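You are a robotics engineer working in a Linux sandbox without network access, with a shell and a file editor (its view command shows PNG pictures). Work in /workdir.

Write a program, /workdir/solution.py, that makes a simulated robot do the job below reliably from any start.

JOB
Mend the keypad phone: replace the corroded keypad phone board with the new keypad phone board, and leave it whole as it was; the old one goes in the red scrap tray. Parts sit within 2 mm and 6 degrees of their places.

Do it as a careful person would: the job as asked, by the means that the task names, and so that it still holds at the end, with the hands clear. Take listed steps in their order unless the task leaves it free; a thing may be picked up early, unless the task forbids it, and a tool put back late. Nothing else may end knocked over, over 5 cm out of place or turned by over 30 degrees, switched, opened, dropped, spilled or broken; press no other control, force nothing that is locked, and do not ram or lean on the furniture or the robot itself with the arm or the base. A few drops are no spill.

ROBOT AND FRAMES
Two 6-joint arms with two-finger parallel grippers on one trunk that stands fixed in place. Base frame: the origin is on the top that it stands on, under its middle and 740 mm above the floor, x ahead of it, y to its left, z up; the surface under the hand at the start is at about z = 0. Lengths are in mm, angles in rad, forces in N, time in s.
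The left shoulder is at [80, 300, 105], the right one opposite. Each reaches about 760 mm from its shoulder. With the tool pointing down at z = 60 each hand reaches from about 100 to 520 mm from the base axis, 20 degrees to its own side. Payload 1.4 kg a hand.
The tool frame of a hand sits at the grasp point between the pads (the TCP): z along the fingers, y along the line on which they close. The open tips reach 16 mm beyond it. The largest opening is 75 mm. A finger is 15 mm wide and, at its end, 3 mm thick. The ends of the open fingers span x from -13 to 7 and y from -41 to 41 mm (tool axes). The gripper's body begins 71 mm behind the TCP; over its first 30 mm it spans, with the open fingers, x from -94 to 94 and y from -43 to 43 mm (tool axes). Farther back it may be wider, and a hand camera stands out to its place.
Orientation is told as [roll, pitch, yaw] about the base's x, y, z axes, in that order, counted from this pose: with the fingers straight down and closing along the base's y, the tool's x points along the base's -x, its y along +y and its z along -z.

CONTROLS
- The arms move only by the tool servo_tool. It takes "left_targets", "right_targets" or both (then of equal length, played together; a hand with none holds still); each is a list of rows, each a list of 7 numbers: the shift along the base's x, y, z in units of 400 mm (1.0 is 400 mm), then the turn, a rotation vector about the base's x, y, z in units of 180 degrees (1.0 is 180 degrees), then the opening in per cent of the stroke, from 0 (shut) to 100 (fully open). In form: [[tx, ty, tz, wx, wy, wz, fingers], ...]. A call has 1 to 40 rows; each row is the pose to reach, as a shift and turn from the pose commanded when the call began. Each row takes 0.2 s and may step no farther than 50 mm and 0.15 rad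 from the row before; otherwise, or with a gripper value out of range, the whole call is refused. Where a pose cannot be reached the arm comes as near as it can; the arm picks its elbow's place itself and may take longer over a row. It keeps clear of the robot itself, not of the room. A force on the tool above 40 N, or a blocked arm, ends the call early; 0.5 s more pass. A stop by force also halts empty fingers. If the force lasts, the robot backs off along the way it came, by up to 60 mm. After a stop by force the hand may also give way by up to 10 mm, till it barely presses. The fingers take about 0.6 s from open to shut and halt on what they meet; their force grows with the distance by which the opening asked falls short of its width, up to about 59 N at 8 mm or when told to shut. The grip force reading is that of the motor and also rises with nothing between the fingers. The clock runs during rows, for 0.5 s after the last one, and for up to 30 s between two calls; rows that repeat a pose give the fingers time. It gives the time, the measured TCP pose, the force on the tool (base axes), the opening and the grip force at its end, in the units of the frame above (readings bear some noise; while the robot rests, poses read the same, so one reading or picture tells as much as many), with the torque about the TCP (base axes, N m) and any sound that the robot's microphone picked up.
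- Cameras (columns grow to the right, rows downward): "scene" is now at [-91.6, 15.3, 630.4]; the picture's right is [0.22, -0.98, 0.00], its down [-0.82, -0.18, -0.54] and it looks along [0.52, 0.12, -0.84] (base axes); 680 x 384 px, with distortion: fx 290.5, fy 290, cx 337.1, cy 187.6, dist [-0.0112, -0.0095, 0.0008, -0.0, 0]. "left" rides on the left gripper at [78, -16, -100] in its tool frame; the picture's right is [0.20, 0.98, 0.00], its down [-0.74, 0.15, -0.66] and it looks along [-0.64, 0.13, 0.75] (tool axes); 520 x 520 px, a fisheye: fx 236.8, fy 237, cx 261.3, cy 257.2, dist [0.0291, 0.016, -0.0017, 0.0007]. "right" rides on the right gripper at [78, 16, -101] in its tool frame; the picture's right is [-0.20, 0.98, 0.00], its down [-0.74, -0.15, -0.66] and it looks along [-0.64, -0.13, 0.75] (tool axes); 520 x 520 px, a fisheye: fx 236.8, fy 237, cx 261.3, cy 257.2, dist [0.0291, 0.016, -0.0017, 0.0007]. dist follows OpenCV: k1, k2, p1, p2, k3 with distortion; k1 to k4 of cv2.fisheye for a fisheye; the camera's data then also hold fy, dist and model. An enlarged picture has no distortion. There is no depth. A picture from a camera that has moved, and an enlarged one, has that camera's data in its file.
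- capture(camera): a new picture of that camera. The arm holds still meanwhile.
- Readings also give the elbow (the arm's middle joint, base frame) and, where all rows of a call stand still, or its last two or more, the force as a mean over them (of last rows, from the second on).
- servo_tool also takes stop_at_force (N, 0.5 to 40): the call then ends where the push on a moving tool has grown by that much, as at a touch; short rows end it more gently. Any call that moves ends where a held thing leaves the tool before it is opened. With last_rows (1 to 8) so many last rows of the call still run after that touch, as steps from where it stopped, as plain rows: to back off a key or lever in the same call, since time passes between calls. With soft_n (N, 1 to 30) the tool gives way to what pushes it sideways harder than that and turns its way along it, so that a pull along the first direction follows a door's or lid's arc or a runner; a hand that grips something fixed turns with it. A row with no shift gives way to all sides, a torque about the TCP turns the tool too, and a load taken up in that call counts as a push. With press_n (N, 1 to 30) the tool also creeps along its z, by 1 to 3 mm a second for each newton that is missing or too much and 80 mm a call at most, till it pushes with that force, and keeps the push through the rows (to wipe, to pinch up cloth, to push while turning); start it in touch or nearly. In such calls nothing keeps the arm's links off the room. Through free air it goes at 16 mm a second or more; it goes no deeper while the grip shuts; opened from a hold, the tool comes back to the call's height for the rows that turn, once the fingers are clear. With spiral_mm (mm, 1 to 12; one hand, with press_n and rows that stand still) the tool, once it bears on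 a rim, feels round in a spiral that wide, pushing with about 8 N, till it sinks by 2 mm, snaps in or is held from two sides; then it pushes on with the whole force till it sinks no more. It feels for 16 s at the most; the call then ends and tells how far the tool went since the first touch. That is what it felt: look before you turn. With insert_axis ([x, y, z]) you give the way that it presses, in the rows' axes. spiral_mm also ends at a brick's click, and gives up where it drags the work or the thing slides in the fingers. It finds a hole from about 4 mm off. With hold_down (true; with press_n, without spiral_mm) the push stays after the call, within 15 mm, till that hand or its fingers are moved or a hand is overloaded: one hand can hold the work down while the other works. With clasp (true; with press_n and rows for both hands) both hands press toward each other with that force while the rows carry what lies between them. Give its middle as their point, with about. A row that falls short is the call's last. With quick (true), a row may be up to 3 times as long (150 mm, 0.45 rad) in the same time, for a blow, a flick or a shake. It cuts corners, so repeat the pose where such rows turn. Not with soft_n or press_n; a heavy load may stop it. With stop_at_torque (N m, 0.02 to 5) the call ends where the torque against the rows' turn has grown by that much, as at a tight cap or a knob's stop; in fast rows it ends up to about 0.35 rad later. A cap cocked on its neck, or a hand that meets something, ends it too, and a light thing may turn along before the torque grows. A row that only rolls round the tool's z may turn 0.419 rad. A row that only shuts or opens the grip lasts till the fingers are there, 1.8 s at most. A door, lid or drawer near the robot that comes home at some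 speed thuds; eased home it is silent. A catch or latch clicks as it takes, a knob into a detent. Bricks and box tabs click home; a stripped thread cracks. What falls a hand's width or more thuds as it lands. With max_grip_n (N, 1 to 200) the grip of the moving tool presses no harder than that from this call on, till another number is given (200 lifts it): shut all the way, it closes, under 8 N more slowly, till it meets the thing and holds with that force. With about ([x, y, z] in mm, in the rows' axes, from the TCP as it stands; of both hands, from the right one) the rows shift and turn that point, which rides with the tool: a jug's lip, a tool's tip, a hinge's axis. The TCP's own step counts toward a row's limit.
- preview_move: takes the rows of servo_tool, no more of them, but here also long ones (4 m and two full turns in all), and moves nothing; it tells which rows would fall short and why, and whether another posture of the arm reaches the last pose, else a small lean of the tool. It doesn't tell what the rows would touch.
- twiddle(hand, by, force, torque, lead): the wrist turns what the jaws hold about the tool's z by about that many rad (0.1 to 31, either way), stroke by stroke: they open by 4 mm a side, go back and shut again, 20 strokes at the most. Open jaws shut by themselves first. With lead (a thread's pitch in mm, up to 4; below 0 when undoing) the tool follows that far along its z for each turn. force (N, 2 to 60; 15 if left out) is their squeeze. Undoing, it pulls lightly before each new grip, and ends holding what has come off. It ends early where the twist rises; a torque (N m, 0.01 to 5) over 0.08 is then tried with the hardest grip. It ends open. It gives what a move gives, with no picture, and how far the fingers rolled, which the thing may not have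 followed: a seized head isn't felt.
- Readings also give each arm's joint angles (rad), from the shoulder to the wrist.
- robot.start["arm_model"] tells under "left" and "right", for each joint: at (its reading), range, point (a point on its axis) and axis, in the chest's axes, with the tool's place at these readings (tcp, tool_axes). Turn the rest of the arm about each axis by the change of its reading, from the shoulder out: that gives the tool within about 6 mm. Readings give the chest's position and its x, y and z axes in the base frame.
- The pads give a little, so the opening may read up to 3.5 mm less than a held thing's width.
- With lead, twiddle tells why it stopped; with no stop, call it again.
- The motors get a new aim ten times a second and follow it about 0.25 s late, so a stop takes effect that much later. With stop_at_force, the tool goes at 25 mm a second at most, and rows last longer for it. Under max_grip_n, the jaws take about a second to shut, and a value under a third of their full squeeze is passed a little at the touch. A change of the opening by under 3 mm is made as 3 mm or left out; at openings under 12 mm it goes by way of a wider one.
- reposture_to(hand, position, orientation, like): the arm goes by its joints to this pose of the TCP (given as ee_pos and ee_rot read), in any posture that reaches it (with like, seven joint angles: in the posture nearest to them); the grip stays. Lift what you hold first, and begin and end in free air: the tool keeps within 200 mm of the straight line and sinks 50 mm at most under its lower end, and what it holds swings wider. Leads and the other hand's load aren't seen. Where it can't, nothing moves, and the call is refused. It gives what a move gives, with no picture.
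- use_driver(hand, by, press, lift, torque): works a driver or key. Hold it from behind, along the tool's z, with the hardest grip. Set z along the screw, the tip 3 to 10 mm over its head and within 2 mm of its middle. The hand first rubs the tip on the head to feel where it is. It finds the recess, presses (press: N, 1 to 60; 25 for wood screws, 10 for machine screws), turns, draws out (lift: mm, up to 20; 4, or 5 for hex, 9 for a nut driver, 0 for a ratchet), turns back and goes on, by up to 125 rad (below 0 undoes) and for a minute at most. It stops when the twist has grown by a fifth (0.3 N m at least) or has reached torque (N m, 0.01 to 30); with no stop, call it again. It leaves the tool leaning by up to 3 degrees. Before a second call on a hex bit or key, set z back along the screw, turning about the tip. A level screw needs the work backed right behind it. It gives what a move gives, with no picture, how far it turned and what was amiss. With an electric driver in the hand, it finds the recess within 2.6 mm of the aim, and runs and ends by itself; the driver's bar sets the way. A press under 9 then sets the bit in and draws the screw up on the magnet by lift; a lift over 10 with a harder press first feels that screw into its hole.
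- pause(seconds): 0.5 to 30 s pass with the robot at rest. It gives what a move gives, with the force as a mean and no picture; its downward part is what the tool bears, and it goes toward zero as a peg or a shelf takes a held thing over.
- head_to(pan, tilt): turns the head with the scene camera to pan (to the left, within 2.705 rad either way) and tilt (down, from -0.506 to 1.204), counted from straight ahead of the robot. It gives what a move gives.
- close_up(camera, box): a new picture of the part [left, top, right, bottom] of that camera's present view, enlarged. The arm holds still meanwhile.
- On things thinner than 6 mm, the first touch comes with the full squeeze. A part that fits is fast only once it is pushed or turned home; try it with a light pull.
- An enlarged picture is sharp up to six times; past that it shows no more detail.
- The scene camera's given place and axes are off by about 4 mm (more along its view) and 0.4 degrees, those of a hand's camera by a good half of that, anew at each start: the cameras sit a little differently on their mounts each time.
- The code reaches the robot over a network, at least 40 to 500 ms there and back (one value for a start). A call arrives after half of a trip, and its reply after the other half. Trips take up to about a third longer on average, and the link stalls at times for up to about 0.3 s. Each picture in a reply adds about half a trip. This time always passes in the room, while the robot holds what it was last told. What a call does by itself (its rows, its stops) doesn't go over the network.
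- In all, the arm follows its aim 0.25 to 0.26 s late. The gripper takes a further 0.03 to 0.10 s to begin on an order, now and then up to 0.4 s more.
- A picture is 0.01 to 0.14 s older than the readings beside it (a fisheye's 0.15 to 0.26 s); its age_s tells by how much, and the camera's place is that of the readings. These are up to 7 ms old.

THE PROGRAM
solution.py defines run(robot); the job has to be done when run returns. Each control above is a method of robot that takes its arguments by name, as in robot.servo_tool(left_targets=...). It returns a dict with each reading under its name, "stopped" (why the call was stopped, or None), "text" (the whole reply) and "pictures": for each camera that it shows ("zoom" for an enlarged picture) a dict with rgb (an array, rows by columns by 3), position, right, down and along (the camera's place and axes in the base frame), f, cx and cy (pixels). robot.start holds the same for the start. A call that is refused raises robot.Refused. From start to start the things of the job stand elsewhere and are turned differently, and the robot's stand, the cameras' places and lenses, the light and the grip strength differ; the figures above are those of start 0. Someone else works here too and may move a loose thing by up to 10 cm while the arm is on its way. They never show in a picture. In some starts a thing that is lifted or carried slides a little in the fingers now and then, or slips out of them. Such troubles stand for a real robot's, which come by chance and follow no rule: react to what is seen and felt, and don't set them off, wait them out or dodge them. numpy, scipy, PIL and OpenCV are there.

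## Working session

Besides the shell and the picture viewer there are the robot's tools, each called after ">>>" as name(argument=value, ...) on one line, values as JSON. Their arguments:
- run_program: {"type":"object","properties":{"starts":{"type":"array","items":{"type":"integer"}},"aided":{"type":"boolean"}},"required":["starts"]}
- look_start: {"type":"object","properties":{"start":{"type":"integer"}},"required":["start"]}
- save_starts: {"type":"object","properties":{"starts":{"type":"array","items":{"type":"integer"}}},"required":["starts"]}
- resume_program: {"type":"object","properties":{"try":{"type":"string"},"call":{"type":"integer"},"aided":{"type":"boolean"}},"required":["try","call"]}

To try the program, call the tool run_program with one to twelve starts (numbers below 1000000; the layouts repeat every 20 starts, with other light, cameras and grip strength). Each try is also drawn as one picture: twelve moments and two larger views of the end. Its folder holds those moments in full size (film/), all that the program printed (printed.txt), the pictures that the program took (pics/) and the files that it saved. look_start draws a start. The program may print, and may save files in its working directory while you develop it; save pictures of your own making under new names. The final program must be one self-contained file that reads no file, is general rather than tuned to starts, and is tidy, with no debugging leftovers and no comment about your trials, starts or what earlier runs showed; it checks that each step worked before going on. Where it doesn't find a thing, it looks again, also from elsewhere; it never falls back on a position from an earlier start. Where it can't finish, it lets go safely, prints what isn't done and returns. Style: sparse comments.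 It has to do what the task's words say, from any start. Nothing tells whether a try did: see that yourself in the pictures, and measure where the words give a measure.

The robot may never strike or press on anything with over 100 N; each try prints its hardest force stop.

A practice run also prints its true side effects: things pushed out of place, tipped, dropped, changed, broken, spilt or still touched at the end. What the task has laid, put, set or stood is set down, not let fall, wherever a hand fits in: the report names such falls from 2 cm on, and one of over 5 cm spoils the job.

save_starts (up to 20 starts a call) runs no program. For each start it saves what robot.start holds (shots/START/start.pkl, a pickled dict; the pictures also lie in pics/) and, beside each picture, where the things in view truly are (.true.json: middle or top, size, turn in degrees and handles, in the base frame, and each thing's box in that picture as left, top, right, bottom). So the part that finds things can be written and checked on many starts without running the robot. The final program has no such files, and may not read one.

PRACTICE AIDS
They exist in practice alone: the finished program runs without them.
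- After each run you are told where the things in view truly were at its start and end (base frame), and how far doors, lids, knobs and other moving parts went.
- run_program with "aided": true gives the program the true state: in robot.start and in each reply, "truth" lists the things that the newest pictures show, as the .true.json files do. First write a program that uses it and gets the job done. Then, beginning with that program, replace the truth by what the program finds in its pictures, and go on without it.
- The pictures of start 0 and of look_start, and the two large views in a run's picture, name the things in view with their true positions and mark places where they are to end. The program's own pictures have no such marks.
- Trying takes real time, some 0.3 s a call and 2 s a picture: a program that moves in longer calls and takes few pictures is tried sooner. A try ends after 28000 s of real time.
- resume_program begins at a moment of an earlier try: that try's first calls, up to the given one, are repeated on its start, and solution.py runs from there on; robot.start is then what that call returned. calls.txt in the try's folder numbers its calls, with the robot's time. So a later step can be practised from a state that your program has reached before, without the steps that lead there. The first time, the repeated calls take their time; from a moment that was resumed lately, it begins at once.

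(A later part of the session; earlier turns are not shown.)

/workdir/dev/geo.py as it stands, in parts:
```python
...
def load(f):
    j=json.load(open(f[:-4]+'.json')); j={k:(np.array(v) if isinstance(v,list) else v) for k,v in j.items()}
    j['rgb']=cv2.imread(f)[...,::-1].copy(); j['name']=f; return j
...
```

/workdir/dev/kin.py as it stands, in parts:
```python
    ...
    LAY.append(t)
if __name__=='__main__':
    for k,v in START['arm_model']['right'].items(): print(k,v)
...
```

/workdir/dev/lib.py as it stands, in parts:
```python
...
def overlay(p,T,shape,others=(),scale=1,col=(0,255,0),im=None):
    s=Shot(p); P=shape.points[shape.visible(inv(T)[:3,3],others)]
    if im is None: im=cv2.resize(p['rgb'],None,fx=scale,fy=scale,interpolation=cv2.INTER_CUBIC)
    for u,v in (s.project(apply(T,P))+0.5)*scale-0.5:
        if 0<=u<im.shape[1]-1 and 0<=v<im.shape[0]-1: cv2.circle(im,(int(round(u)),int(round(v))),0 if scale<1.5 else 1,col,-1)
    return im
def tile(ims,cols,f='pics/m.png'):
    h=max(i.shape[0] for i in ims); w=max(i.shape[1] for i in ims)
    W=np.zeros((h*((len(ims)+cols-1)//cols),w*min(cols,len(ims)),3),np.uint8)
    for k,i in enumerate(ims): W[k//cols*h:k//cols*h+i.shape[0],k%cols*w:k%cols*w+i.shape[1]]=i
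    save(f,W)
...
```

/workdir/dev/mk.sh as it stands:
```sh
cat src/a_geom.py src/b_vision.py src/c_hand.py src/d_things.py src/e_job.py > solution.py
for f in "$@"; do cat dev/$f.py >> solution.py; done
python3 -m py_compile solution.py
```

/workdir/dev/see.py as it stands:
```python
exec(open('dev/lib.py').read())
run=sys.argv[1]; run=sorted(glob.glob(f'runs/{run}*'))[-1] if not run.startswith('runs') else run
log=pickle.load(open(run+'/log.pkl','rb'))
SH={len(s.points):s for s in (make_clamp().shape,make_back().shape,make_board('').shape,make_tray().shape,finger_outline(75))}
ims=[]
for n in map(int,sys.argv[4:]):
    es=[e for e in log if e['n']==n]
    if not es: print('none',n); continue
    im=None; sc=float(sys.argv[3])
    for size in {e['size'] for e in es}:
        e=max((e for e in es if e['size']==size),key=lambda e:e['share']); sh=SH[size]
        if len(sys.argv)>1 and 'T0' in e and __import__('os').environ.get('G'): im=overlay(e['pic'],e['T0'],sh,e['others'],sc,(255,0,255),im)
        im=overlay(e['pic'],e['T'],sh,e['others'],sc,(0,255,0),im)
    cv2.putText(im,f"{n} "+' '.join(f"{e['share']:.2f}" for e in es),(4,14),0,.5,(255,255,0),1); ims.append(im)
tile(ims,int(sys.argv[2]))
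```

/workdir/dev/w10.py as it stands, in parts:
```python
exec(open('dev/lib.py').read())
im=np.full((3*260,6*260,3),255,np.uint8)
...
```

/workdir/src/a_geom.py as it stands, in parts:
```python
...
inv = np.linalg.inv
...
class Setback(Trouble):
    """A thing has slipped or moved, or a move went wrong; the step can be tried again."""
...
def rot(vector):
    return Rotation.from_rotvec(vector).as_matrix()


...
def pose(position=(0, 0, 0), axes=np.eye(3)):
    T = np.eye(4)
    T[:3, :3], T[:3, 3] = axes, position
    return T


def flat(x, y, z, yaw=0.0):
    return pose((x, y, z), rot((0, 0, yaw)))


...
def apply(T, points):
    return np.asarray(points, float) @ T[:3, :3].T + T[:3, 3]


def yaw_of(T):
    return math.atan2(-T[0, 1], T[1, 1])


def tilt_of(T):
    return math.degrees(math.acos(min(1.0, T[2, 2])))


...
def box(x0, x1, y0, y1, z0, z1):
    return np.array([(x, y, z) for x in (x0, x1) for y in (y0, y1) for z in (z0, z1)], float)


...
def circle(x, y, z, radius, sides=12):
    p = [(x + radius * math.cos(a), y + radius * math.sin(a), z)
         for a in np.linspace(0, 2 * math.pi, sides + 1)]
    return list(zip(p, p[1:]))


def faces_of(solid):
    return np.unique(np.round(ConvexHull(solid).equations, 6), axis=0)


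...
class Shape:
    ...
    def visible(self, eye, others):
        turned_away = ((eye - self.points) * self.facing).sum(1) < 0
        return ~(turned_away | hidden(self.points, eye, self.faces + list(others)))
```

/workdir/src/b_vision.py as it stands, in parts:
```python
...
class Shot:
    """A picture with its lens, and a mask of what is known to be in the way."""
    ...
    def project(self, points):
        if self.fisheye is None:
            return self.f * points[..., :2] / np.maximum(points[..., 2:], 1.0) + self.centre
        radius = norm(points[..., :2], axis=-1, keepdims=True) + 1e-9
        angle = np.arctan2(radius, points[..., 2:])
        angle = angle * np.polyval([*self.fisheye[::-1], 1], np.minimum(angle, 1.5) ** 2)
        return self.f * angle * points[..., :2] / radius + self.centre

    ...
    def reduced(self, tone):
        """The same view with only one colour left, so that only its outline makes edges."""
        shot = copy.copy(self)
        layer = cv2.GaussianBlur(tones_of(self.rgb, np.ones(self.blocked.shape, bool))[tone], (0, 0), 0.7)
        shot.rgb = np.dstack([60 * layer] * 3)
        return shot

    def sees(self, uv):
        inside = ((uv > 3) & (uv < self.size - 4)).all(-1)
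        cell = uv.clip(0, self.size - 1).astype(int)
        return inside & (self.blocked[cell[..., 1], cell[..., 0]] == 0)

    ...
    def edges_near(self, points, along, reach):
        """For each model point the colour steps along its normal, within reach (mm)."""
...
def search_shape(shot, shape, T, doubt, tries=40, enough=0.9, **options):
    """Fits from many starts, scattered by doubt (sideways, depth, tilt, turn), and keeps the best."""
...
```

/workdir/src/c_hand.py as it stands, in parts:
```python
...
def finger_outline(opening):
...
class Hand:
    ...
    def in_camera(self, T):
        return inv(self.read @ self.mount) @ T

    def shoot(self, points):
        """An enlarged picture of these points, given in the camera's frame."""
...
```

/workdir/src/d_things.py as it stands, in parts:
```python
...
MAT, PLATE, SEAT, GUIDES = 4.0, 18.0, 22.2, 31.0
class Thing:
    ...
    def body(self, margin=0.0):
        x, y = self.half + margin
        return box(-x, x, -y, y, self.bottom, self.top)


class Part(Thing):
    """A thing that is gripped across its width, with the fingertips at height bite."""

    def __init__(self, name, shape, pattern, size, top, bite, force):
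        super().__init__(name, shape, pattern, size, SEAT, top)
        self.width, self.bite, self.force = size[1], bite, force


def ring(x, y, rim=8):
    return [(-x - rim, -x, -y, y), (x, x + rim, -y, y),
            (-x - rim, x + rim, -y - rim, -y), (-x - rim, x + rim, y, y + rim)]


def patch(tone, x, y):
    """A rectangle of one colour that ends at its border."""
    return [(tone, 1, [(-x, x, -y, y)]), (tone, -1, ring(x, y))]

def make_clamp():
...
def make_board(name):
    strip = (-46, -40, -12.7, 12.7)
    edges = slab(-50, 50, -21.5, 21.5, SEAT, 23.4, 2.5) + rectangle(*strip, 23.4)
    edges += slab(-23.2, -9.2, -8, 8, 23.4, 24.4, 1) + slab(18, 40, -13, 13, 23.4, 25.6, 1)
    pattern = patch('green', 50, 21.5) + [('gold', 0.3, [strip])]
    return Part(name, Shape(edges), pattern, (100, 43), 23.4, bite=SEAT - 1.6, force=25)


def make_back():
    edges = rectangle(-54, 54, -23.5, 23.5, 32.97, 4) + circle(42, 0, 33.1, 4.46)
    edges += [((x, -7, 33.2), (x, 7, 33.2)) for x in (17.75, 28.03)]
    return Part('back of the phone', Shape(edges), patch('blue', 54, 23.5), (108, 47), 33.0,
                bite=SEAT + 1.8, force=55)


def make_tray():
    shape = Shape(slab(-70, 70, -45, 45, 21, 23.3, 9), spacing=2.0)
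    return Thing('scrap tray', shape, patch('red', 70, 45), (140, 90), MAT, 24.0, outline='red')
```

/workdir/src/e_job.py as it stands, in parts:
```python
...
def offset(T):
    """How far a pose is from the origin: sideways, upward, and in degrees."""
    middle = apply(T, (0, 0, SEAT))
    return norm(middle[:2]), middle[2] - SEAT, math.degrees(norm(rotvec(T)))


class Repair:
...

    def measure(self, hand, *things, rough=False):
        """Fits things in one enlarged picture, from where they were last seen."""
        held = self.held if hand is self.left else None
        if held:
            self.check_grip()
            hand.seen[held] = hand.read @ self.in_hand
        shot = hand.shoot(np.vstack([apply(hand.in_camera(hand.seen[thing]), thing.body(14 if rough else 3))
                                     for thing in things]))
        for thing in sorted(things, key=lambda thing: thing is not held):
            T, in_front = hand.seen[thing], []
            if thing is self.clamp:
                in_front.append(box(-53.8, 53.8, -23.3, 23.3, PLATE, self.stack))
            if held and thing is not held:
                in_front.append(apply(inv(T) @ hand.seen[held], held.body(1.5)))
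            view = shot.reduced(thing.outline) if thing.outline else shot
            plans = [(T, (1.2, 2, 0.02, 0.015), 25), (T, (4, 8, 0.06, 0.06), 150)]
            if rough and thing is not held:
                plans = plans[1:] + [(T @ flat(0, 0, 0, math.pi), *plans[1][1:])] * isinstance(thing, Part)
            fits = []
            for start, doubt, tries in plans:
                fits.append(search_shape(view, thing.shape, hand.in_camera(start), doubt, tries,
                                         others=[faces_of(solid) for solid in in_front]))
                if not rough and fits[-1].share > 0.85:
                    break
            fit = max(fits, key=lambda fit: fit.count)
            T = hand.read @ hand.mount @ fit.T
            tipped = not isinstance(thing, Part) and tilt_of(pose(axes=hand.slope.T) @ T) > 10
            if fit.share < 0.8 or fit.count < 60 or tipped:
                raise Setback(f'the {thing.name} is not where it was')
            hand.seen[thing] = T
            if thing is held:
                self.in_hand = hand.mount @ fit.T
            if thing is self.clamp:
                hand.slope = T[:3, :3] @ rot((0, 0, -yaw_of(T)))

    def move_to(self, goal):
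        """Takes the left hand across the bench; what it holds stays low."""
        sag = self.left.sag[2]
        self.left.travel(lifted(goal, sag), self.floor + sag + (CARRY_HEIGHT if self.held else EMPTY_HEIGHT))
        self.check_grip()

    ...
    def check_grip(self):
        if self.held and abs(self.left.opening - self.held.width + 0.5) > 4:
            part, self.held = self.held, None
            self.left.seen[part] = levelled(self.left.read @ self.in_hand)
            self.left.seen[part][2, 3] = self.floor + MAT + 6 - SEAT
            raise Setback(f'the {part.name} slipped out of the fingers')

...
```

```bash
cd /workdir && cut -c1-220 runs/029_start3/trace.txt | sed -n '/> fit_new/,$p' | grep -v "travel\|lean\|> unb\|> rec\|raise" | head -60
```

```text
[94 218s] > fit_new_board
[94 218s] > fetch new board
[94 218s] > find new board
[96 224s]   glance left new board True [319.68 255.33  -3.63] 0 [0.62, 0.68, 0.81, 0.89, 0.92, 0.9, 0.86, 0.81, 0.76]
[97 224s]   m l ['new b'] 0.86/264 0.69/211 tip [ 1.   -2.3  82.62] [ 2.5  0.2 -2.3]   f [ 1.4 -0.1 -0.2] op 50.4
[97 224s] > grasp new board
[100 240s]   m l ['new b'] 0.98/302 tip [-0.08 -0.32 37.79] [-0.9  0.3  0.1]   f [ 0.2  0.3 -0.1] op 50.4
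[102 245s]   m l ['new b'] 0.97/299 tip [-0.47 -0.15 27.6 ] [-0.1  0.1 -0.1]   f [-0.3 -0.4  0.1] op 50.4
[108 265s]   m l ['new b'] 0.98/302 tip [ 0.26 -1.25 20.67] [ 0.1  0.  -0.2]   f [ 0.  -0.7 -0.2] op 50.4
[111 270s]   m l ['new b'] 0.98/251 tip [ 0.27 -0.09 20.67] [-0.   0.  -0.2]   inhand [-0.27  0.09 -0.07  0.04 -0.01  0.19] f [ 0.  -0.7 -0.9] op 42.4
[111 270s] > find phone clamp
[113 274s]   glance left phone clamp True [407.31  47.     4.97] 20 [0.66, 0.81, 1.03, 1.05, 0.91, 0.6, 0.45, 0.35, 0.32]
[114 274s]   m l ['phone'] 0.90/497 tip [ 2.06 67.89 52.1 ] [ 1.9 -0.8  0.1]   f [-0.5  0.9 -1. ] op 42.4
[114 274s] > carry_to_clamp
[116 282s]   m l ['phone', 'new b'] 0.83/212 0.83/211 0.91/424 tip [ 4.31  0.39 49.95] [ 0.1 -0.6 -0. ]  rel [ 3.55  0.24 30.06 -0.44 -0.06  0.37]  inhand [-0.73 -0.14  0.72 -0.57  0.51  0.43] f [-2.   0.4 -1.1] op 42.4
[116 282s] > line_up 14 1.5
[118 289s] ! measure left phone clamp new board the new board is not where it was
[118 289s] ! line_up 14 1.5 the new board is not where it was
[118 289s] ! fit_new_board the new board is not where it was
[119 294s] > fit_new_board
[119 294s] > fetch new board
[120 294s]   m l ['new b'] 0.80/204 0.80/204 0.94/241 tip [ 0.33 -0.08 20.63] [ 0.3  0.  -0.2]   inhand [-0.33  0.09 -0.03 -0.29 -0.01  0.2 ] f [-5.5  3.  -2.6] op 42.4
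[120 294s] > find phone clamp
[122 296s]   glance left phone clamp True [408.91  49.42   3.01] 20 [0.59, 0.69, 0.87, 0.96, 0.93, 0.7, 0.5, 0.38, 0.34]
[123 296s]   m l ['phone'] 0.89/469 tip [-4.24 65.34 49.32] [ 2.2 -0.3 -0.3]   f [1.5 0.4 0.7] op 42.4
[123 296s] > carry_to_clamp
[125 305s]   m l ['phone', 'new b'] 0.82/211 0.82/211 0.84/399 0.84/398 tip [ 5.01  1.04 49.84] [ 0.3 -0.5  0.1]  rel [ 4.61  1.13 29.21 -0.55 -0.56  0.22]  inhand [-0.39  0.1  -0.03 -0.83 -0.11  0.15] f [0.3 0.9 0.2] op
[125 305s] > line_up 14 1.5
[127 317s]   m l ['phone', 'new b'] 0.85/216 0.85/216 0.88/443 tip [ 0.54 -0.79 34.1 ] [ 0.8 -0.1 -0. ]  rel [-0.1  -0.92 14.15  0.88  0.38  0.48]  inhand [-0.64 -0.1   0.65  0.1   0.47  0.52] f [-0.9  0.2 -1. ] op 42.4
[127 317s] > line_up 6 0.9
[131 332s]   m l ['phone', 'new b'] 0.91/233 0.91/481 tip [ 0.7   0.02 25.93] [ 0.1 -0.5 -0.5]  rel [ 0.47  0.15  5.54 -0.73 -0.75 -0.27]  inhand [-0.21  0.13  0.21 -0.78 -0.29  0.23] f [-0.8  2.1 -1.7] op 42.4
[136 348s]   m l ['phone', 'new b'] 0.90/231 0.90/476 tip [-0.03  0.19 26.67] [ 0.8  0.3 -0.4]  rel [-0.25  0.28  6.36 -0.12  0.09 -0.16]  inhand [-0.24  0.11  0.29 -0.93 -0.23  0.24] f [ 2.1 -1.1  0.3] op 42.4
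[136 348s] > work_onto_pins
[138 355s] ! measure left phone clamp new board the new board is not where it was
[138 355s] ! work_onto_pins the new board is not where it was
[138 355s] ! fit_new_board the new board is not where it was
[139 360s] > fit_new_board
[139 360s] > fetch new board
[140 360s]   m l ['new b'] 0.78/199 0.78/199 0.94/239 tip [ 0.34 -0.05 20.18] [ 1.1 -0.  -0.2]   inhand [-0.34  0.09  0.42 -1.08  0.02  0.24] f [-1.   0.8 -0.9] op 42.4
[140 360s] > find phone clamp
[142 363s]   glance left phone clamp True [409.34  49.01   3.18] 20 [0.6, 0.68, 0.87, 0.97, 0.92, 0.69, 0.51, 0.38, 0.33]
[143 363s]   m l ['phone'] 0.91/481 tip [-4.62 68.28 49.66] [ 2.4 -0.4  0.1]   f [ 0.9 -0.5  0.7] op 42.4
[143 363s] > carry_to_clamp
[145 367s]   m l ['phone', 'new b'] 0.86/220 0.89/420 tip [ 5.02  1.13 50.09] [ 0.9 -0.8  0.1]  rel [ 4.57  1.18 29.97 -0.63 -0.84  0.32]  inhand [-0.42  0.08  0.49 -1.56 -0.02  0.23] f [-0.9 -0.2  0.3] op 42.4
[145 367s] > line_up 14 1.5
[149 380s]   m l ['phone', 'new b'] 0.91/233 0.90/450 tip [-1.15  0.43 32.76] [ 1.6 -0.2 -0.2]  rel [-1.41  0.49 12.46  0.96 -0.33  0.04]  inhand [-0.26  0.12  0.29 -0.66 -0.17  0.27] f [ 1.   0.4 -1.4] op 42.4
[149 380s] > line_up 6 0.9
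[151 385s]   m l ['phone', 'new b'] 0.92/236 0.91/482 tip [ 0.27  0.15 26.23] [ 0.8  0.2 -0.2]  rel [ 0.04  0.24  5.92 -0.05 -0.04  0.01]  inhand [-0.23  0.12  0.28 -0.84 -0.23  0.24] f [ 1.4  0.2 -0.2] op 42.4
[151 385s] > work_onto_pins
[153 392s] ! measure left phone clamp new board the new board is not where it was
[153 392s] ! work_onto_pins the new board is not where it was
[153 392s] ! fit_new_board the new board is not where it was
[154 397s] > fit_new_board
[154 397s] > fetch new board
[155 397s]   m l ['new b'] 0.79/201 0.79/200 0.95/243 tip [ 0.33 -0.04 20.11] [ 1.3 -0.1 -0.3]   inhand [-0.33  0.08  0.49 -1.28  0.07  0.25] f [-0.7  1.  -0.8] op 42.4
[155 397s] > find phone clamp
[157 400s]   glance left phone clamp True [409.51  48.92   3.22] 20 [0.6, 0.69, 0.84, 0.94, 0.92, 0.71, 0.52, 0.38, 0.34]
[158 400s]   m l ['phone'] 0.88/478 tip [-3.7  65.94 51.45] [ 2.6 -0.2 -0. ]   f [ 1.9 -0.7 -0.3] op 42.4
[158 400s] > carry_to_clamp
[160 408s]   m l ['phone', 'new b'] 0.85/216 0.85/216 0.83/393 0.83/393 tip [ 5.85  0.38 50.97] [ 1.1 -0.6 -0.3]  rel [ 5.43  0.44 30.86 -0.77 -0.64 -0.07]  inhand [-0.4   0.1   0.48 -1.9  -0.04  0.21] f [-0.6  0.9 -0.1]
```

```bash
cd /workdir && python3 dev/see.py 029_start1 3 1 180 90 229 && cp pics/m.png pics/m1.png && python3 dev/see.py 029_start3 3 1 118 138 160 && python3 - <<'EOF'
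import cv2,numpy as np
a,b=cv2.imread('/workdir/pics/m1.png'),cv2.imread('/workdir/pics/m.png'); w=min(a.shape[1],b.shape[1])
cv2.imwrite('/workdir/pics/m.png',np.vstack([a[:,:w],b[:,:w]]))
EOF
```

```text
none 90
none 229
```

View /workdir/pics/m.png

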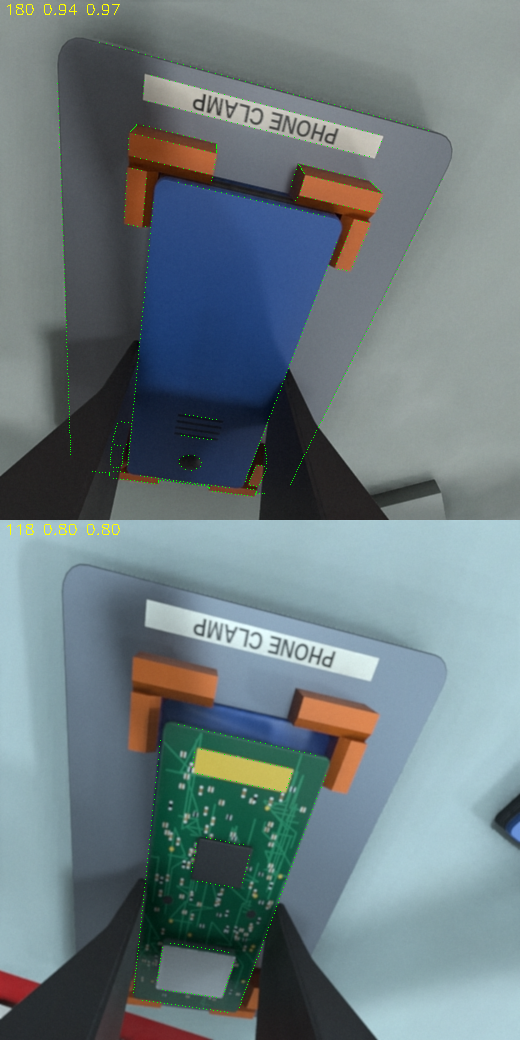

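```bash
cd /workdir && cat > dev/see.py <<'EOF'
exec(open('dev/lib.py').read())
import os
SH={len(s.points):s for s in (make_clamp().shape,make_back().shape,make_board('').shape,make_tray().shape,finger_outline(75))}
def shot_of(e):
    s=Shot(e['pic']); s.blocked=np.unpackbits(e['blocked'])[:s.blocked.size].reshape(s.blocked.shape); 
    return s.reduced('red') if e['size']==len(make_tray().shape.points) else s
if __name__=='__main__':
  ims=[]; sc=float(sys.argv[2])
  for arg in sys.argv[3:]:
    run,ns=arg.split(':'); a,b=run.split('_'); log=pickle.load(open(f'runs/{a}_start{b}/log.pkl','rb'))
    for n in map(int,ns.split(',')):
      es=[e for e in log if e['n']==n]
      if not es: print('none',n); continue
      im=cv2.resize(es[0]['pic']['rgb'],None,fx=sc,fy=sc,interpolation=cv2.INTER_CUBIC)
      for size in {e['size'] for e in es}:
        e=max((e for e in es if e['size']==size),key=lambda e:e['share']); sh=SH[size]; s=shot_of(e); T=e['T']
        if os.environ.get('G'): im=overlay(e['pic'],e['T0'],sh,e['others'],sc,(255,0,255),im)
        vis=sh.visible(inv(T)[:3,3],e['others'])&s.sees(s.project(apply(T,sh.points)))
        if vis.sum()<3: continue
        q=apply(T,sh.points[vis]); uv,nm,off,st=s.edges_near(q,sh.along[vis]@T[:3,:3].T,0.6)
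        good=((abs(off)<np.maximum(1,0.25*s.f/q[:,2:]))&(st>0.08)).any(1)
        for (u,v),g in zip((uv+.5)*sc-.5,good): cv2.circle(im,(int(round(u)),int(round(v))),0 if sc<1.2 and g else 1,(0,255,0) if g else (255,0,0),-1)
      cv2.putText(im,f"{n} "+' '.join(f"{e['share']:.2f}" for e in es),(4,14),0,.5,(255,255,0),1); ims.append(im)
  tile(ims,int(sys.argv[1]))
EOF
python3 dev/see.py 3 1.2 029_1:90,180 029_3:138
```

```text
(no output)
```

View /workdir/pics/m.png

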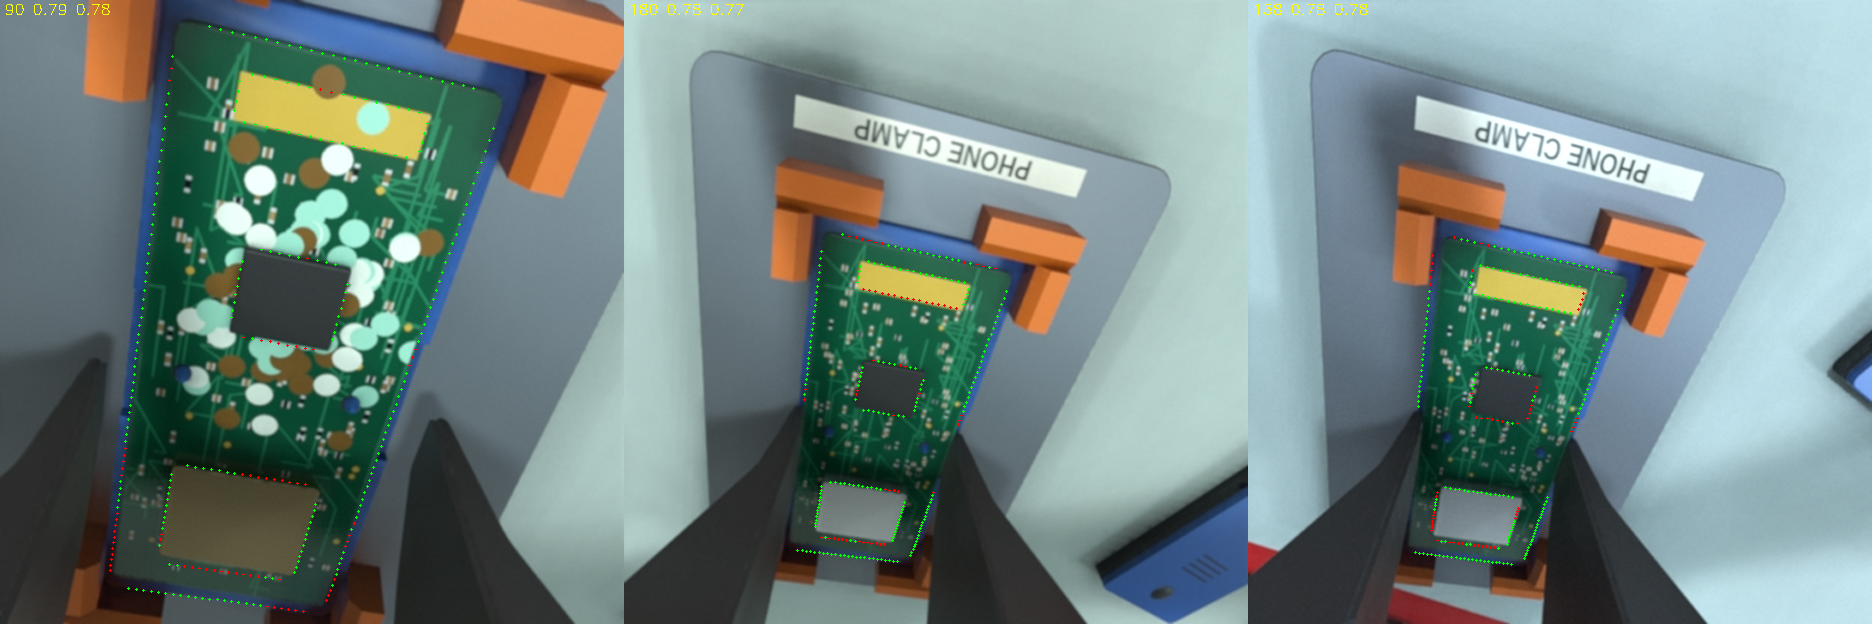

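```bash
cd /workdir && python3 - <<'EOF'
def rep(s,a,b,n=1):
    assert s.count(a)>=1,a
    return s.replace(a,b,n)
p='src/e_job.py'; s=open(p).read()
a=s.index("    def measure(self"); b=s.index("    def move_to(self")
s=s[:a]+'''    def measure(self, hand, *things, rough=False):
        """Fits things in one enlarged picture, from where they were last seen."""
        held = self.held if hand is self.left else None
        if held:
            self.check_grip()
            hand.seen[held] = hand.read @ self.in_hand
        shot = hand.shoot(np.vstack([apply(hand.in_camera(hand.seen[thing]), thing.body(14 if rough else 3))
                                     for thing in things]))
        for thing in sorted(things, key=lambda thing: thing is not held):
            before, in_front = hand.seen[thing], []
            if thing is self.clamp:
                in_front.append(box(-53.8, 53.8, -23.3, 23.3, PLATE, self.stack))
            if held and thing is not held:
                in_front.append(apply(inv(before) @ hand.seen[held], held.body(1.5)))
            fit = thing.locate(shot, hand.in_camera(before), rough, [faces_of(solid) for solid in in_front])
            T = hand.read @ hand.mount @ fit.T
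            expected = not rough and max(map(abs, offset(inv(before) @ T))) < 4
            tipped = not isinstance(thing, Part) and tilt_of(pose(axes=hand.slope.T) @ T) > 10
            if fit.share < (0.62 if expected else 0.76) or fit.count < 60 or tipped:
                raise Setback(f'the {thing.name} is not where it was')
            hand.seen[thing] = T
            if thing is held:
                self.in_hand = hand.mount @ fit.T
            if thing is self.clamp:
                hand.slope = T[:3, :3] @ rot((0, 0, -yaw_of(T)))

'''+s[b:]
open(p,'w').write(s)
p='src/d_things.py'; s=open(p).read()
s=rep(s,'''        return box(-x, x, -y, y, self.bottom, self.top)

''','''        return box(-x, x, -y, y, self.bottom, self.top)

    def locate(self, shot, T, rough, others):
        """The best fit about a pose in the camera's frame; rough also tries a part end for end."""
        shot = shot.reduced(self.outline) if self.outline else shot
        fits = []

        def search(start, doubt, tries):
            fits.append(search_shape(shot, self.shape, start, doubt, tries, others=others))
            return max(fits, key=lambda fit: fit.count)

        best = search(T, (1.2, 2, 0.02, 0.015), 25)
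        if best.share < 0.9:
            best = search(T, (4, 8, 0.06, 0.06), 150 if rough or best.share < 0.8 else 40)
        if rough and isinstance(self, Part):
            best = search(best.T @ flat(0, 0, 0, math.pi), (2, 4, 0.04, 0.03), 50)
        return best

''')
open(p,'w').write(s)
EOF
sh dev/mk.sh hook
```

```text
(no output)
```

>>> run_program(starts=[1,3,5,6,8,9,10,11], aided=true)

```text
start 1: the program ran to its end; ended at 466 s after 215 calls; force stops 0; side effects: none; picture: runs/030_start1/film.png
truly, at the start (base frame, mm): phone clamp middle [315.0, 36.0, 18.0], turned -67.0 degrees; new keypad phone board middle [345.0, 270.0, 15.0], turned -90.0 degrees; blue front shell middle [315.0, 36.0, 22.0], turned -67.0 degrees; black middle frame middle [315.0, 36.0, 26.0], turned -67.0 degrees; blue battery cover middle [315.0, 36.0, 31.0], turned -67.0 degrees; red scrap tray inside top [345.0, -170.0, 8.0], turned -90.0 degrees; red scrap tray middle [345.0, -170.0, 14.0], turned -90.0 degrees; water damage lesson board middle [365.0, 100.0, 7.0], turned -90.0 degrees; leaflet middle [636.0, 91.0, 133.0], turned -90.0 degrees
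truly, at the end (base frame, mm): phone clamp middle [316.0, 36.0, 18.0], turned -68.0 degrees; new keypad phone board middle [316.0, 36.0, 24.0], turned -67.0 degrees; blue front shell middle [316.0, 36.0, 22.0], turned -68.0 degrees; black middle frame middle [316.0, 36.0, 26.0], turned -68.0 degrees; blue battery cover middle [316.0, 36.0, 31.0], turned -68.0 degrees; corroded keypad phone board middle [345.0, -169.0, 10.0], turned -90.0 degrees; red scrap tray inside top [345.0, -170.0, 8.0], turned -90.0 degrees; red scrap tray middle [345.0, -170.0, 14.0], turned -90.0 degrees; water damage lesson board middle [365.0, 100.0, 7.0], turned -90.0 degrees; leaflet middle [636.0, 91.0, 133.0], turned -90.0 degrees
10S 12F The phone is mended.

start 3: the program ran to its end; ended at 553 s after 219 calls; force stops 0; side effects: none; picture: runs/030_start3/film.png
truly, at the start (base frame, mm): phone clamp middle [409.0, 55.0, 18.0], turned -70.0 degrees; new keypad phone board middle [318.0, 261.0, 15.0], turned -88.0 degrees; blue front shell middle [409.0, 55.0, 22.0], turned -70.0 degrees; black middle frame middle [409.0, 55.0, 26.0], turned -70.0 degrees; blue battery cover middle [409.0, 55.0, 31.0], turned -70.0 degrees; red scrap tray inside top [336.0, -179.0, 8.0], turned -88.0 degrees; red scrap tray middle [336.0, -179.0, 14.0], turned -88.0 degrees; water damage lesson board middle [345.0, 92.0, 7.0], turned -88.0 degrees; leaflet middle [635.0, 100.0, 133.0], turned -90.0 degrees
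truly, at the end (base frame, mm): phone clamp middle [408.0, 55.0, 18.0], turned -70.0 degrees; new keypad phone board middle [408.0, 55.0, 24.0], turned -70.0 degrees; blue front shell middle [408.0, 55.0, 22.0], turned -70.0 degrees; black middle frame middle [408.0, 55.0, 26.0], turned -70.0 degrees; blue battery cover middle [409.0, 55.0, 31.0], turned -70.0 degrees; corroded keypad phone board middle [336.0, -179.0, 10.0], turned -87.0 degrees; red scrap tray inside top [336.0, -179.0, 8.0], turned -88.0 degrees; red scrap tray middle [336.0, -179.0, 14.0], turned -88.0 degrees; water damage lesson board middle [345.0, 92.0, 7.0], turned -88.0 degrees; leaflet middle [635.0, 100.0, 133.0], turned -90.0 degrees
2F the new board is not on its pins; trying again
The phone is mended.

start 5: the program ran to its end; ended at 365 s after 155 calls; force stops 0; side effects: none; picture: runs/030_start5/film.png
truly, at the start (base frame, mm): phone clamp middle [365.0, 175.0, 18.0], turned -79.0 degrees; new keypad phone board middle [281.0, 371.0, 15.0], turned -90.0 degrees; blue front shell middle [365.0, 175.0, 22.0], turned -79.0 degrees; black middle frame middle [365.0, 175.0, 26.0], turned -79.0 degrees; blue battery cover middle [365.0, 175.0, 31.0], turned -79.0 degrees; red scrap tray inside top [279.0, -69.0, 8.0], turned -90.0 degrees; water damage lesson board middle [300.0, 201.0, 7.0], turned -90.0 degrees; leaflet middle [583.0, 259.0, 133.0], turned -89.0 degrees; red scrap tray middle [279.0, -69.0, 14.0], turned -90.0 degrees
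truly, at the end (base frame, mm): phone clamp middle [365.0, 175.0, 18.0], turned -79.0 degrees; new keypad phone board middle [365.0, 175.0, 24.0], turned -79.0 degrees; blue front shell middle [365.0, 175.0, 22.0], turned -79.0 degrees; black middle frame middle [365.0, 175.0, 26.0], turned -79.0 degrees; blue battery cover middle [365.0, 175.0, 31.0], turned -79.0 degrees; corroded keypad phone board middle [277.0, -68.0, 10.0], turned -90.0 degrees; red scrap tray inside top [279.0, -69.0, 8.0], turned -90.0 degrees; water damage lesson board middle [300.0, 201.0, 7.0], turned -90.0 degrees; leaflet middle [583.0, 259.0, 133.0], turned -89.0 degrees; red scrap tray middle [279.0, -69.0, 14.0], turned -90.0 degrees
12F The phone is mended.

start 6: the program ran to its end; ended at 356 s after 175 calls; force stops 0; side effects: none; picture: runs/030_start6/film.png
truly, at the start (base frame, mm): phone clamp middle [393.0, 69.0, 18.0], turned -109.0 degrees; new keypad phone board middle [339.0, 322.0, 15.0], turned -91.0 degrees; blue front shell middle [393.0, 69.0, 22.0], turned -109.0 degrees; black middle frame middle [393.0, 69.0, 26.0], turned -109.0 degrees; blue battery cover middle [393.0, 69.0, 31.0], turned -109.0 degrees; red scrap tray inside top [330.0, -118.0, 8.0], turned -91.0 degrees; water damage lesson board middle [355.0, 152.0, 7.0], turned -91.0 degrees; red scrap tray middle [330.0, -118.0, 14.0], turned -91.0 degrees; leaflet middle [638.0, 77.0, 133.0], turned -91.0 degrees
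truly, at the end (base frame, mm): phone clamp middle [393.0, 70.0, 18.0], turned -109.0 degrees; new keypad phone board middle [393.0, 69.0, 24.0], turned -109.0 degrees; blue front shell middle [393.0, 70.0, 22.0], turned -109.0 degrees; black middle frame middle [393.0, 70.0, 26.0], turned -109.0 degrees; blue battery cover middle [393.0, 70.0, 31.0], turned -109.0 degrees; corroded keypad phone board middle [331.0, -117.0, 10.0], turned -91.0 degrees; red scrap tray inside top [330.0, -118.0, 8.0], turned -91.0 degrees; water damage lesson board middle [355.0, 152.0, 7.0], turned -91.0 degrees; red scrap tray middle [330.0, -118.0, 14.0], turned -91.0 degrees; leaflet middle [638.0, 77.0, 133.0], turned -91.0 degrees
12F The phone is mended.

start 8: the program ran to its end; ended at 306 s after 150 calls; force stops 0; side effects: none; picture: runs/030_start8/film.png
truly, at the start (base frame, mm): phone clamp middle [323.0, 82.0, 18.0], turned -108.0 degrees; new keypad phone board middle [339.0, 322.0, 15.0], turned -91.0 degrees; blue front shell middle [323.0, 82.0, 22.0], turned -108.0 degrees; black middle frame middle [323.0, 82.0, 26.0], turned -108.0 degrees; blue battery cover middle [323.0, 82.0, 31.0], turned -108.0 degrees; red scrap tray inside top [335.0, -118.0, 8.0], turned -91.0 degrees; water damage lesson board middle [357.0, 151.0, 7.0], turned -91.0 degrees; red scrap tray middle [335.0, -118.0, 14.0], turned -91.0 degrees; leaflet middle [635.0, 150.0, 133.0], turned -90.0 degrees
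truly, at the end (base frame, mm): phone clamp middle [323.0, 82.0, 18.0], turned -108.0 degrees; new keypad phone board middle [323.0, 82.0, 24.0], turned -109.0 degrees; blue front shell middle [323.0, 82.0, 22.0], turned -108.0 degrees; black middle frame middle [323.0, 82.0, 26.0], turned -108.0 degrees; blue battery cover middle [323.0, 82.0, 31.0], turned -108.0 degrees; corroded keypad phone board middle [334.0, -118.0, 10.0], turned -91.0 degrees; red scrap tray inside top [335.0, -118.0, 8.0], turned -91.0 degrees; water damage lesson board middle [357.0, 152.0, 7.0], turned -91.0 degrees; red scrap tray middle [335.0, -118.0, 14.0], turned -91.0 degrees; leaflet middle [635.0, 150.0, 133.0], turned -90.0 degrees
2F The phone is mended.

start 9: the program ran to its end; ended at 367 s after 180 calls; force stops 0; side effects: none; picture: runs/030_start9/film.png
truly, at the start (base frame, mm): phone clamp middle [336.0, 150.0, 18.0], turned -70.0 degrees; new keypad phone board middle [322.0, 271.0, 15.0], turned -88.0 degrees; blue front shell middle [336.0, 150.0, 22.0], turned -70.0 degrees; black middle frame middle [336.0, 150.0, 26.0], turned -70.0 degrees; blue battery cover middle [336.0, 150.0, 31.0], turned -70.0 degrees; red scrap tray inside top [334.0, -169.0, 8.0], turned -88.0 degrees; red scrap tray middle [334.0, -169.0, 14.0], turned -88.0 degrees; water damage lesson board middle [347.0, 101.0, 7.0], turned -88.0 degrees; leaflet middle [642.0, 136.0, 133.0], turned -91.0 degrees
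truly, at the end (base frame, mm): phone clamp middle [336.0, 150.0, 18.0], turned -70.0 degrees; new keypad phone board middle [337.0, 150.0, 24.0], turned -70.0 degrees; blue front shell middle [336.0, 150.0, 22.0], turned -70.0 degrees; black middle frame middle [336.0, 150.0, 26.0], turned -70.0 degrees; blue battery cover middle [336.0, 150.0, 31.0], turned -70.0 degrees; corroded keypad phone board middle [335.0, -170.0, 10.0], turned -88.0 degrees; red scrap tray inside top [334.0, -169.0, 8.0], turned -88.0 degrees; red scrap tray middle [334.0, -169.0, 14.0], turned -88.0 degrees; water damage lesson board middle [347.0, 101.0, 7.0], turned -88.0 degrees; leaflet middle [642.0, 136.0, 133.0], turned -91.0 degrees
14F The phone is mended.

start 10: the program ran to its end; ended at 335 s after 174 calls; force stops 0; side effects: none; picture: runs/030_start10/film.png
truly, at the start (base frame, mm): phone clamp middle [352.0, 86.0, 18.0], turned -79.0 degrees; new keypad phone board middle [325.0, 341.0, 15.0], turned -89.0 degrees; blue front shell middle [352.0, 86.0, 22.0], turned -79.0 degrees; black middle frame middle [352.0, 86.0, 26.0], turned -79.0 degrees; blue battery cover middle [352.0, 86.0, 31.0], turned -79.0 degrees; red scrap tray inside top [333.0, -98.0, 8.0], turned -89.0 degrees; water damage lesson board middle [348.0, 172.0, 7.0], turned -89.0 degrees; red scrap tray middle [333.0, -98.0, 14.0], turned -89.0 degrees; leaflet middle [635.0, 200.0, 133.0], turned -90.0 degrees
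truly, at the end (base frame, mm): phone clamp middle [352.0, 86.0, 18.0], turned -80.0 degrees; new keypad phone board middle [352.0, 86.0, 24.0], turned -80.0 degrees; blue front shell middle [352.0, 86.0, 22.0], turned -80.0 degrees; black middle frame middle [352.0, 86.0, 26.0], turned -80.0 degrees; blue battery cover middle [352.0, 86.0, 31.0], turned -80.0 degrees; corroded keypad phone board middle [332.0, -99.0, 10.0], turned -89.0 degrees; red scrap tray inside top [333.0, -98.0, 8.0], turned -89.0 degrees; water damage lesson board middle [348.0, 172.0, 7.0], turned -89.0 degrees; red scrap tray middle [333.0, -98.0, 14.0], turned -89.0 degrees; leaflet middle [635.0, 200.0, 133.0], turned -90.0 degrees
9S 19F The phone is mended.

start 11: the program ran to its end; ended at 344 s after 170 calls; force stops 0; side effects: none; picture: runs/030_start11/film.png
truly, at the start (base frame, mm): phone clamp middle [346.0, 30.0, 18.0], turned -83.0 degrees; new keypad phone board middle [338.0, 276.0, 15.0], turned -90.0 degrees; blue front shell middle [346.0, 30.0, 22.0], turned -83.0 degrees; black middle frame middle [346.0, 30.0, 26.0], turned -83.0 degrees; blue battery cover middle [346.0, 30.0, 31.0], turned -83.0 degrees; red scrap tray inside top [334.0, -164.0, 8.0], turned -90.0 degrees; red scrap tray middle [334.0, -164.0, 14.0], turned -90.0 degrees; water damage lesson board middle [356.0, 105.0, 7.0], turned -90.0 degrees; leaflet middle [639.0, 98.0, 133.0], turned -91.0 degrees
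truly, at the end (base frame, mm): phone clamp middle [346.0, 30.0, 18.0], turned -83.0 degrees; new keypad phone board middle [347.0, 30.0, 24.0], turned -83.0 degrees; blue front shell middle [346.0, 30.0, 22.0], turned -83.0 degrees; black middle frame middle [346.0, 30.0, 26.0], turned -83.0 degrees; blue battery cover middle [346.0, 30.0, 31.0], turned -82.0 degrees; corroded keypad phone board middle [334.0, -166.0, 10.0], turned -90.0 degrees; red scrap tray inside top [334.0, -164.0, 8.0], turned -90.0 degrees; red scrap tray middle [334.0, -164.0, 14.0], turned -90.0 degrees; water damage lesson board middle [356.0, 105.0, 7.0], turned -90.0 degrees; leaflet middle [639.0, 98.0, 133.0], turned -91.0 degrees
12F The phone is mended.
```

```bash
cd /workdir; cp -r src old/src_030; cut -c1-200 runs/030_start3/trace.txt | sed -n '/> line_up 6/,/> close_phone/p' | grep -v "travel\|lean\|> unb\|> rec\|raise" | head -40; for s in 1 3 5 6 8 9 10 11; do echo "== $s"; sed -n '/> close_phone/,$p' runs/030_start$s/trace.txt | grep "HEARD\|pressed\|> release" | cut -c1-40 | tr '\n' ';'; echo; grep "  m " runs/030_start$s/trace.txt | tail -1 | cut -c1-160; done
```

```text
[119 282s] > line_up 6 0.9
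[121 288s]   m l ['phone', 'new b'] 0.91/232 0.91/484 tip [-0.85  0.08 26.42] [-0.5 -0.4 -0.5]  rel [-0.91  0.22  5.33 -0.72 -0.54 -0.42]  inhand [-0.06  0.13 -0.49 -0.21 -0.18  0.09] f [-0.6  0.1 -0.
[125 300s]   m l ['phone', 'new b'] 0.89/228 0.89/228 0.92/478 tip [ 0.02 -1.08 26.77] [ 0.2  0.  -0.2]  rel [-0.12 -0.97  5.91  0.05 -0.01 -0.15]  inhand [-0.14  0.11 -0.26 -0.13 -0.01  0.04] f [-1.3
[128 309s]   m l ['phone', 'new b'] 0.92/236 0.90/475 0.90/474 tip [ 1.15  0.38 26.97] [ 0.1  0.2 -0.1]  rel [ 1.11  0.51  5.9  -0.03 -0.04 -0.02]  inhand [-0.05  0.12 -0.47 -0.1  -0.19  0.06] f [-0.6
[131 319s]   m l ['phone', 'new b'] 0.90/230 0.90/230 0.92/483 tip [-0.03 -0.38 26.52] [ 0.2  0.2 -0. ]  rel [-0.09 -0.24  5.44  0.07  0.07  0.05]  inhand [-0.06  0.15 -0.48 -0.1  -0.18  0.09] f [-1.4
[131 319s] > work_onto_pins
[133 326s]   m l ['phone', 'new b'] 0.81/208 0.75/193 0.92/484 tip [ 0.57 -0.37 21.21] [-0.1 -0.  -0.1]  rel [ 0.49 -0.26  0.12 -0.71 -0.16 -0.03]  inhand [-0.09  0.11 -0.49 -0.61 -0.15  0.05] f [-2.2
[133 326s] > release
[136 331s]   m l ['phone', 'new b'] 0.89/549 0.89/550 0.79/244 0.80/247 tip [ 0.36 -0.18 46.33] [ 0.1  0.2 -0.1]  rel [-2.24 -1.42  6.9   0.17  5.4  -0.09]  f [ 0.5  1.4 -0.9] op 52.4
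[136 331s] ! fit_new_board the new board is not on its pins
[138 339s] > fit_new_board
[138 339s] > fetch new board
[138 339s] > find new board
[140 340s]   glance left new board True [408.18  47.68  -1.42] 20 [0.87, 0.96, 0.93, 0.89, 0.81, 0.76, 0.7, 0.65, 0.59]
[141 340s]   m l ['new b'] 0.90/278 0.67/207 tip [-5.02 -1.09 67.58] [ 1.4 -1.9  0.1]   f [-0.2 -0.4 -0.6] op 56.4
[141 340s] > grasp new board
[143 348s]   m l ['new b'] 0.97/299 tip [-0.4  -1.84 38.16] [-0.  -0.  -0.1]   f [ 2.8 -1.5  0.2] op 52.4
[145 353s]   m l ['new b'] 0.98/301 tip [-0.64 -0.41 27.85] [ 0.  -0.1 -0.3]   f [ 0.5 -0.2 -1. ] op 52.4
[151 372s]   m l ['new b'] 0.97/300 tip [ 0.82  0.6  19.81] [ 0.2 -0.   0.2]   f [-0.4  0.7 -0.6] op 52.4
[155 384s]   m l ['new b'] 0.96/296 tip [-0.78 -0.2  21.12] [-0.1  0.2  0.1]   f [-1.9  0.4 -1.1] op 52.4
[158 390s]   m l ['new b'] 0.98/250 tip [-0.82 -0.14 21.2 ] [-0.4  0.4  0.1]   inhand [ 0.82  0.13 -0.59  0.43 -0.36 -0.13] f [ 0.3  0.5 -0.3] op 42.4
[158 390s] > find phone clamp
[160 393s]   glance left phone clamp True [409.78  48.67   3.54] 20 [0.6, 0.68, 0.85, 0.95, 0.92, 0.69, 0.5, 0.38, 0.33]
[161 393s]   m l ['phone'] 0.89/471 0.89/471 tip [-3.73 65.85 48.94] [ 2.6 -0.3  0.1]   f [ 1.6 -1.5 -0.7] op 42.4
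[161 393s] > carry_to_clamp
[163 401s]   m l ['phone', 'new b'] 0.84/215 0.84/213 0.89/416 0.88/415 tip [ 3.14  2.11 50.27] [-0.2 -0.2  0.2]  rel [ 3.81  2.23 29.14 -0.64 -0.52  0.01]  inhand [ 0.68  0.11 -0.52 -0.45 -0.33 -0.18
[163 401s] > line_up 14 1.5
[165 407s]   m l ['phone', 'new b'] 0.87/223 0.87/223 0.90/456 tip [-1.55 -0.54 35.23] [0.4 0.1 0.2]  rel [-0.79 -0.37 14.09  0.37 -0.29  0.07]  inhand [ 0.76  0.17 -0.54 -0.05 -0.41 -0.1 ] f [ 3.1 -2
[165 407s] > line_up 6 0.9
[169 420s]   m l ['phone', 'new b'] 0.89/229 0.89/229 0.90/474 0.90/474 tip [-0.39 -0.67 27.24] [ 0.1  0.3 -0. ]  rel [ 0.42 -0.55  6.08 -0.01  0.01 -0.14]  inhand [ 0.8   0.13 -0.56 -0.1  -0.29 -0.11
[169 420s] > work_onto_pins
[171 428s]   m l ['phone', 'new b'] 0.79/204 0.79/204 0.92/485 tip [-0.6   0.19 20.88] [-0.2  0.1  0.4]  rel [-0.1   0.26  0.1  -1.07  0.2   0.25]  inhand [ 0.5   0.06 -0.19 -0.83  0.11 -0.12] f [-1. 
[171 428s] > release
[174 435s]   m l ['phone', 'new b'] 0.88/511 0.88/511 0.80/246 0.80/246 tip [-0.92  0.53 44.35] [0.  0.3 0.3]  rel [-0.07  0.27 -0.12 -1.4   0.27  0.25]  f [-0.9  0.3 -1. ] op 52.4
[174 435s] > close_phone
== 1
[195 425s] HEARD snap;[196 427s] pressed 28 1 [-0.6 -0.4  0.1];[196 427s] > release;[201 439s] HEARD snap;[202 441s] pressed 30 2 [-0.6  1.   1. ];[209 456s] pressed 33 2 [-0.9 -0.5  0.2];
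[212 459s]   m l ['phone', 'back '] 0.92/583 0.99/212 tip [-0.29 -0.62 51.04] [ 0.1 -0.1 -0.1]  rel [-0.13  0.02  0.15  0.07 -0.3  -0.05]  f [ 0.7  1.  -1. ] op
== 3
[205 516s] HEARD snap;[206 519s] pressed 28 1 [ 2.9 -1.8 -0.2];[206 519s] > release;[213 539s] pressed 30 1 [-5.7  3.1 -0.4];
[216 543s]   m l ['phone', 'back '] 0.89/561 0.89/562 1.00/214 tip [-0.08  0.2  51.27] [ 0.1 -0.  -0.2]  rel [-0.07 -0.07  0.09 -0.02 -0.36 -0.16]  f [-0.8  0.4
== 5
[142 335s] HEARD snap;[143 337s] pressed 28 1 [ 1.1 -0.5  0.1];[143 337s] > release;[149 353s] pressed 30 1 [ 3.1 -0.8  0.2];
[152 357s]   m l ['phone', 'back '] 0.96/609 0.99/212 tip [ 0.19 -0.2  52.83] [ 0.2  0.1 -0.2]  rel [-0.28 -0.02  0.05 -0.43 -0.4  -0.02]  f [-0.4 -1.   0.2] op
== 6
[162 329s] HEARD snap;[163 332s] pressed 28 1 [-0.9  2.7 -1.6];[163 332s] > release;[169 346s] pressed 30 1 [-0.8 -0.3 -0.6];
[172 349s]   m l ['phone', 'back '] 0.97/618 1.00/213 tip [ 0.31 -0.01 54.02] [-0.3 -0.2  0.1]  rel [-0.3  -0.06  0.17 -0.14 -0.46  0.13]  f [0.2 0.3 0.7] op 59
== 8
[137 280s] HEARD snap;[138 282s] pressed 28 1 [ 3.  -2.   3.3];[138 282s] > release;[144 296s] pressed 30 1 [-0.5 -0.5  0. ];
[147 299s]   m l ['phone', 'back '] 0.98/621 1.00/213 tip [-0.22  0.15 51.35] [0.1 0.2 0.1]  rel [-0.41 -0.16  0.26 -0.63 -0.43 -0.  ]  f [ 1.6 -1.  -0.6] op 60
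== 9
[167 342s] HEARD snap;[168 344s] pressed 28 1 [ 0.8 -0.7  0.2];[168 344s] > release;[174 357s] pressed 30 1 [ 0.4  0.6 -0.5];
[177 361s]   m l ['phone', 'back '] 0.92/586 0.99/211 tip [ 0.68 -2.36 52.42] [-0.   0.4  0.1]  rel [-0.06 -0.01  0.11 -0.14 -0.14  0.26]  f [ 0.2 -0.5 -0.2] op
== 10
[161 308s] HEARD snap;[162 311s] pressed 28 1 [ 0.7 -1.6  2.1];[162 311s] > release;[168 325s] pressed 30 1 [ 1.4 -1.7  0.5];
[171 328s]   m l ['phone', 'back '] 0.96/614 0.98/210 tip [-0.3   0.73 52.39] [ 0.2  0.  -0. ]  rel [-0.   -0.08 -0.14 -0.01 -0.18 -0.06]  f [ 0.3 -0.9 -0.4] op
== 11
[157 317s] HEARD snap;[158 320s] pressed 28 1 [ 2.  -2.5 -0.2];[158 320s] > release;[164 334s] pressed 30 1 [-1.9  1.4 -0.2];
[167 337s]   m l ['phone', 'back '] 0.91/575 0.98/210 tip [ 0.63 -0.16 53.57] [-0.1  0.   0.1]  rel [-0.19  0.52 -0.    0.19 -0.04  0.26]  f [ 0.2  0.2 -0.3] op
```

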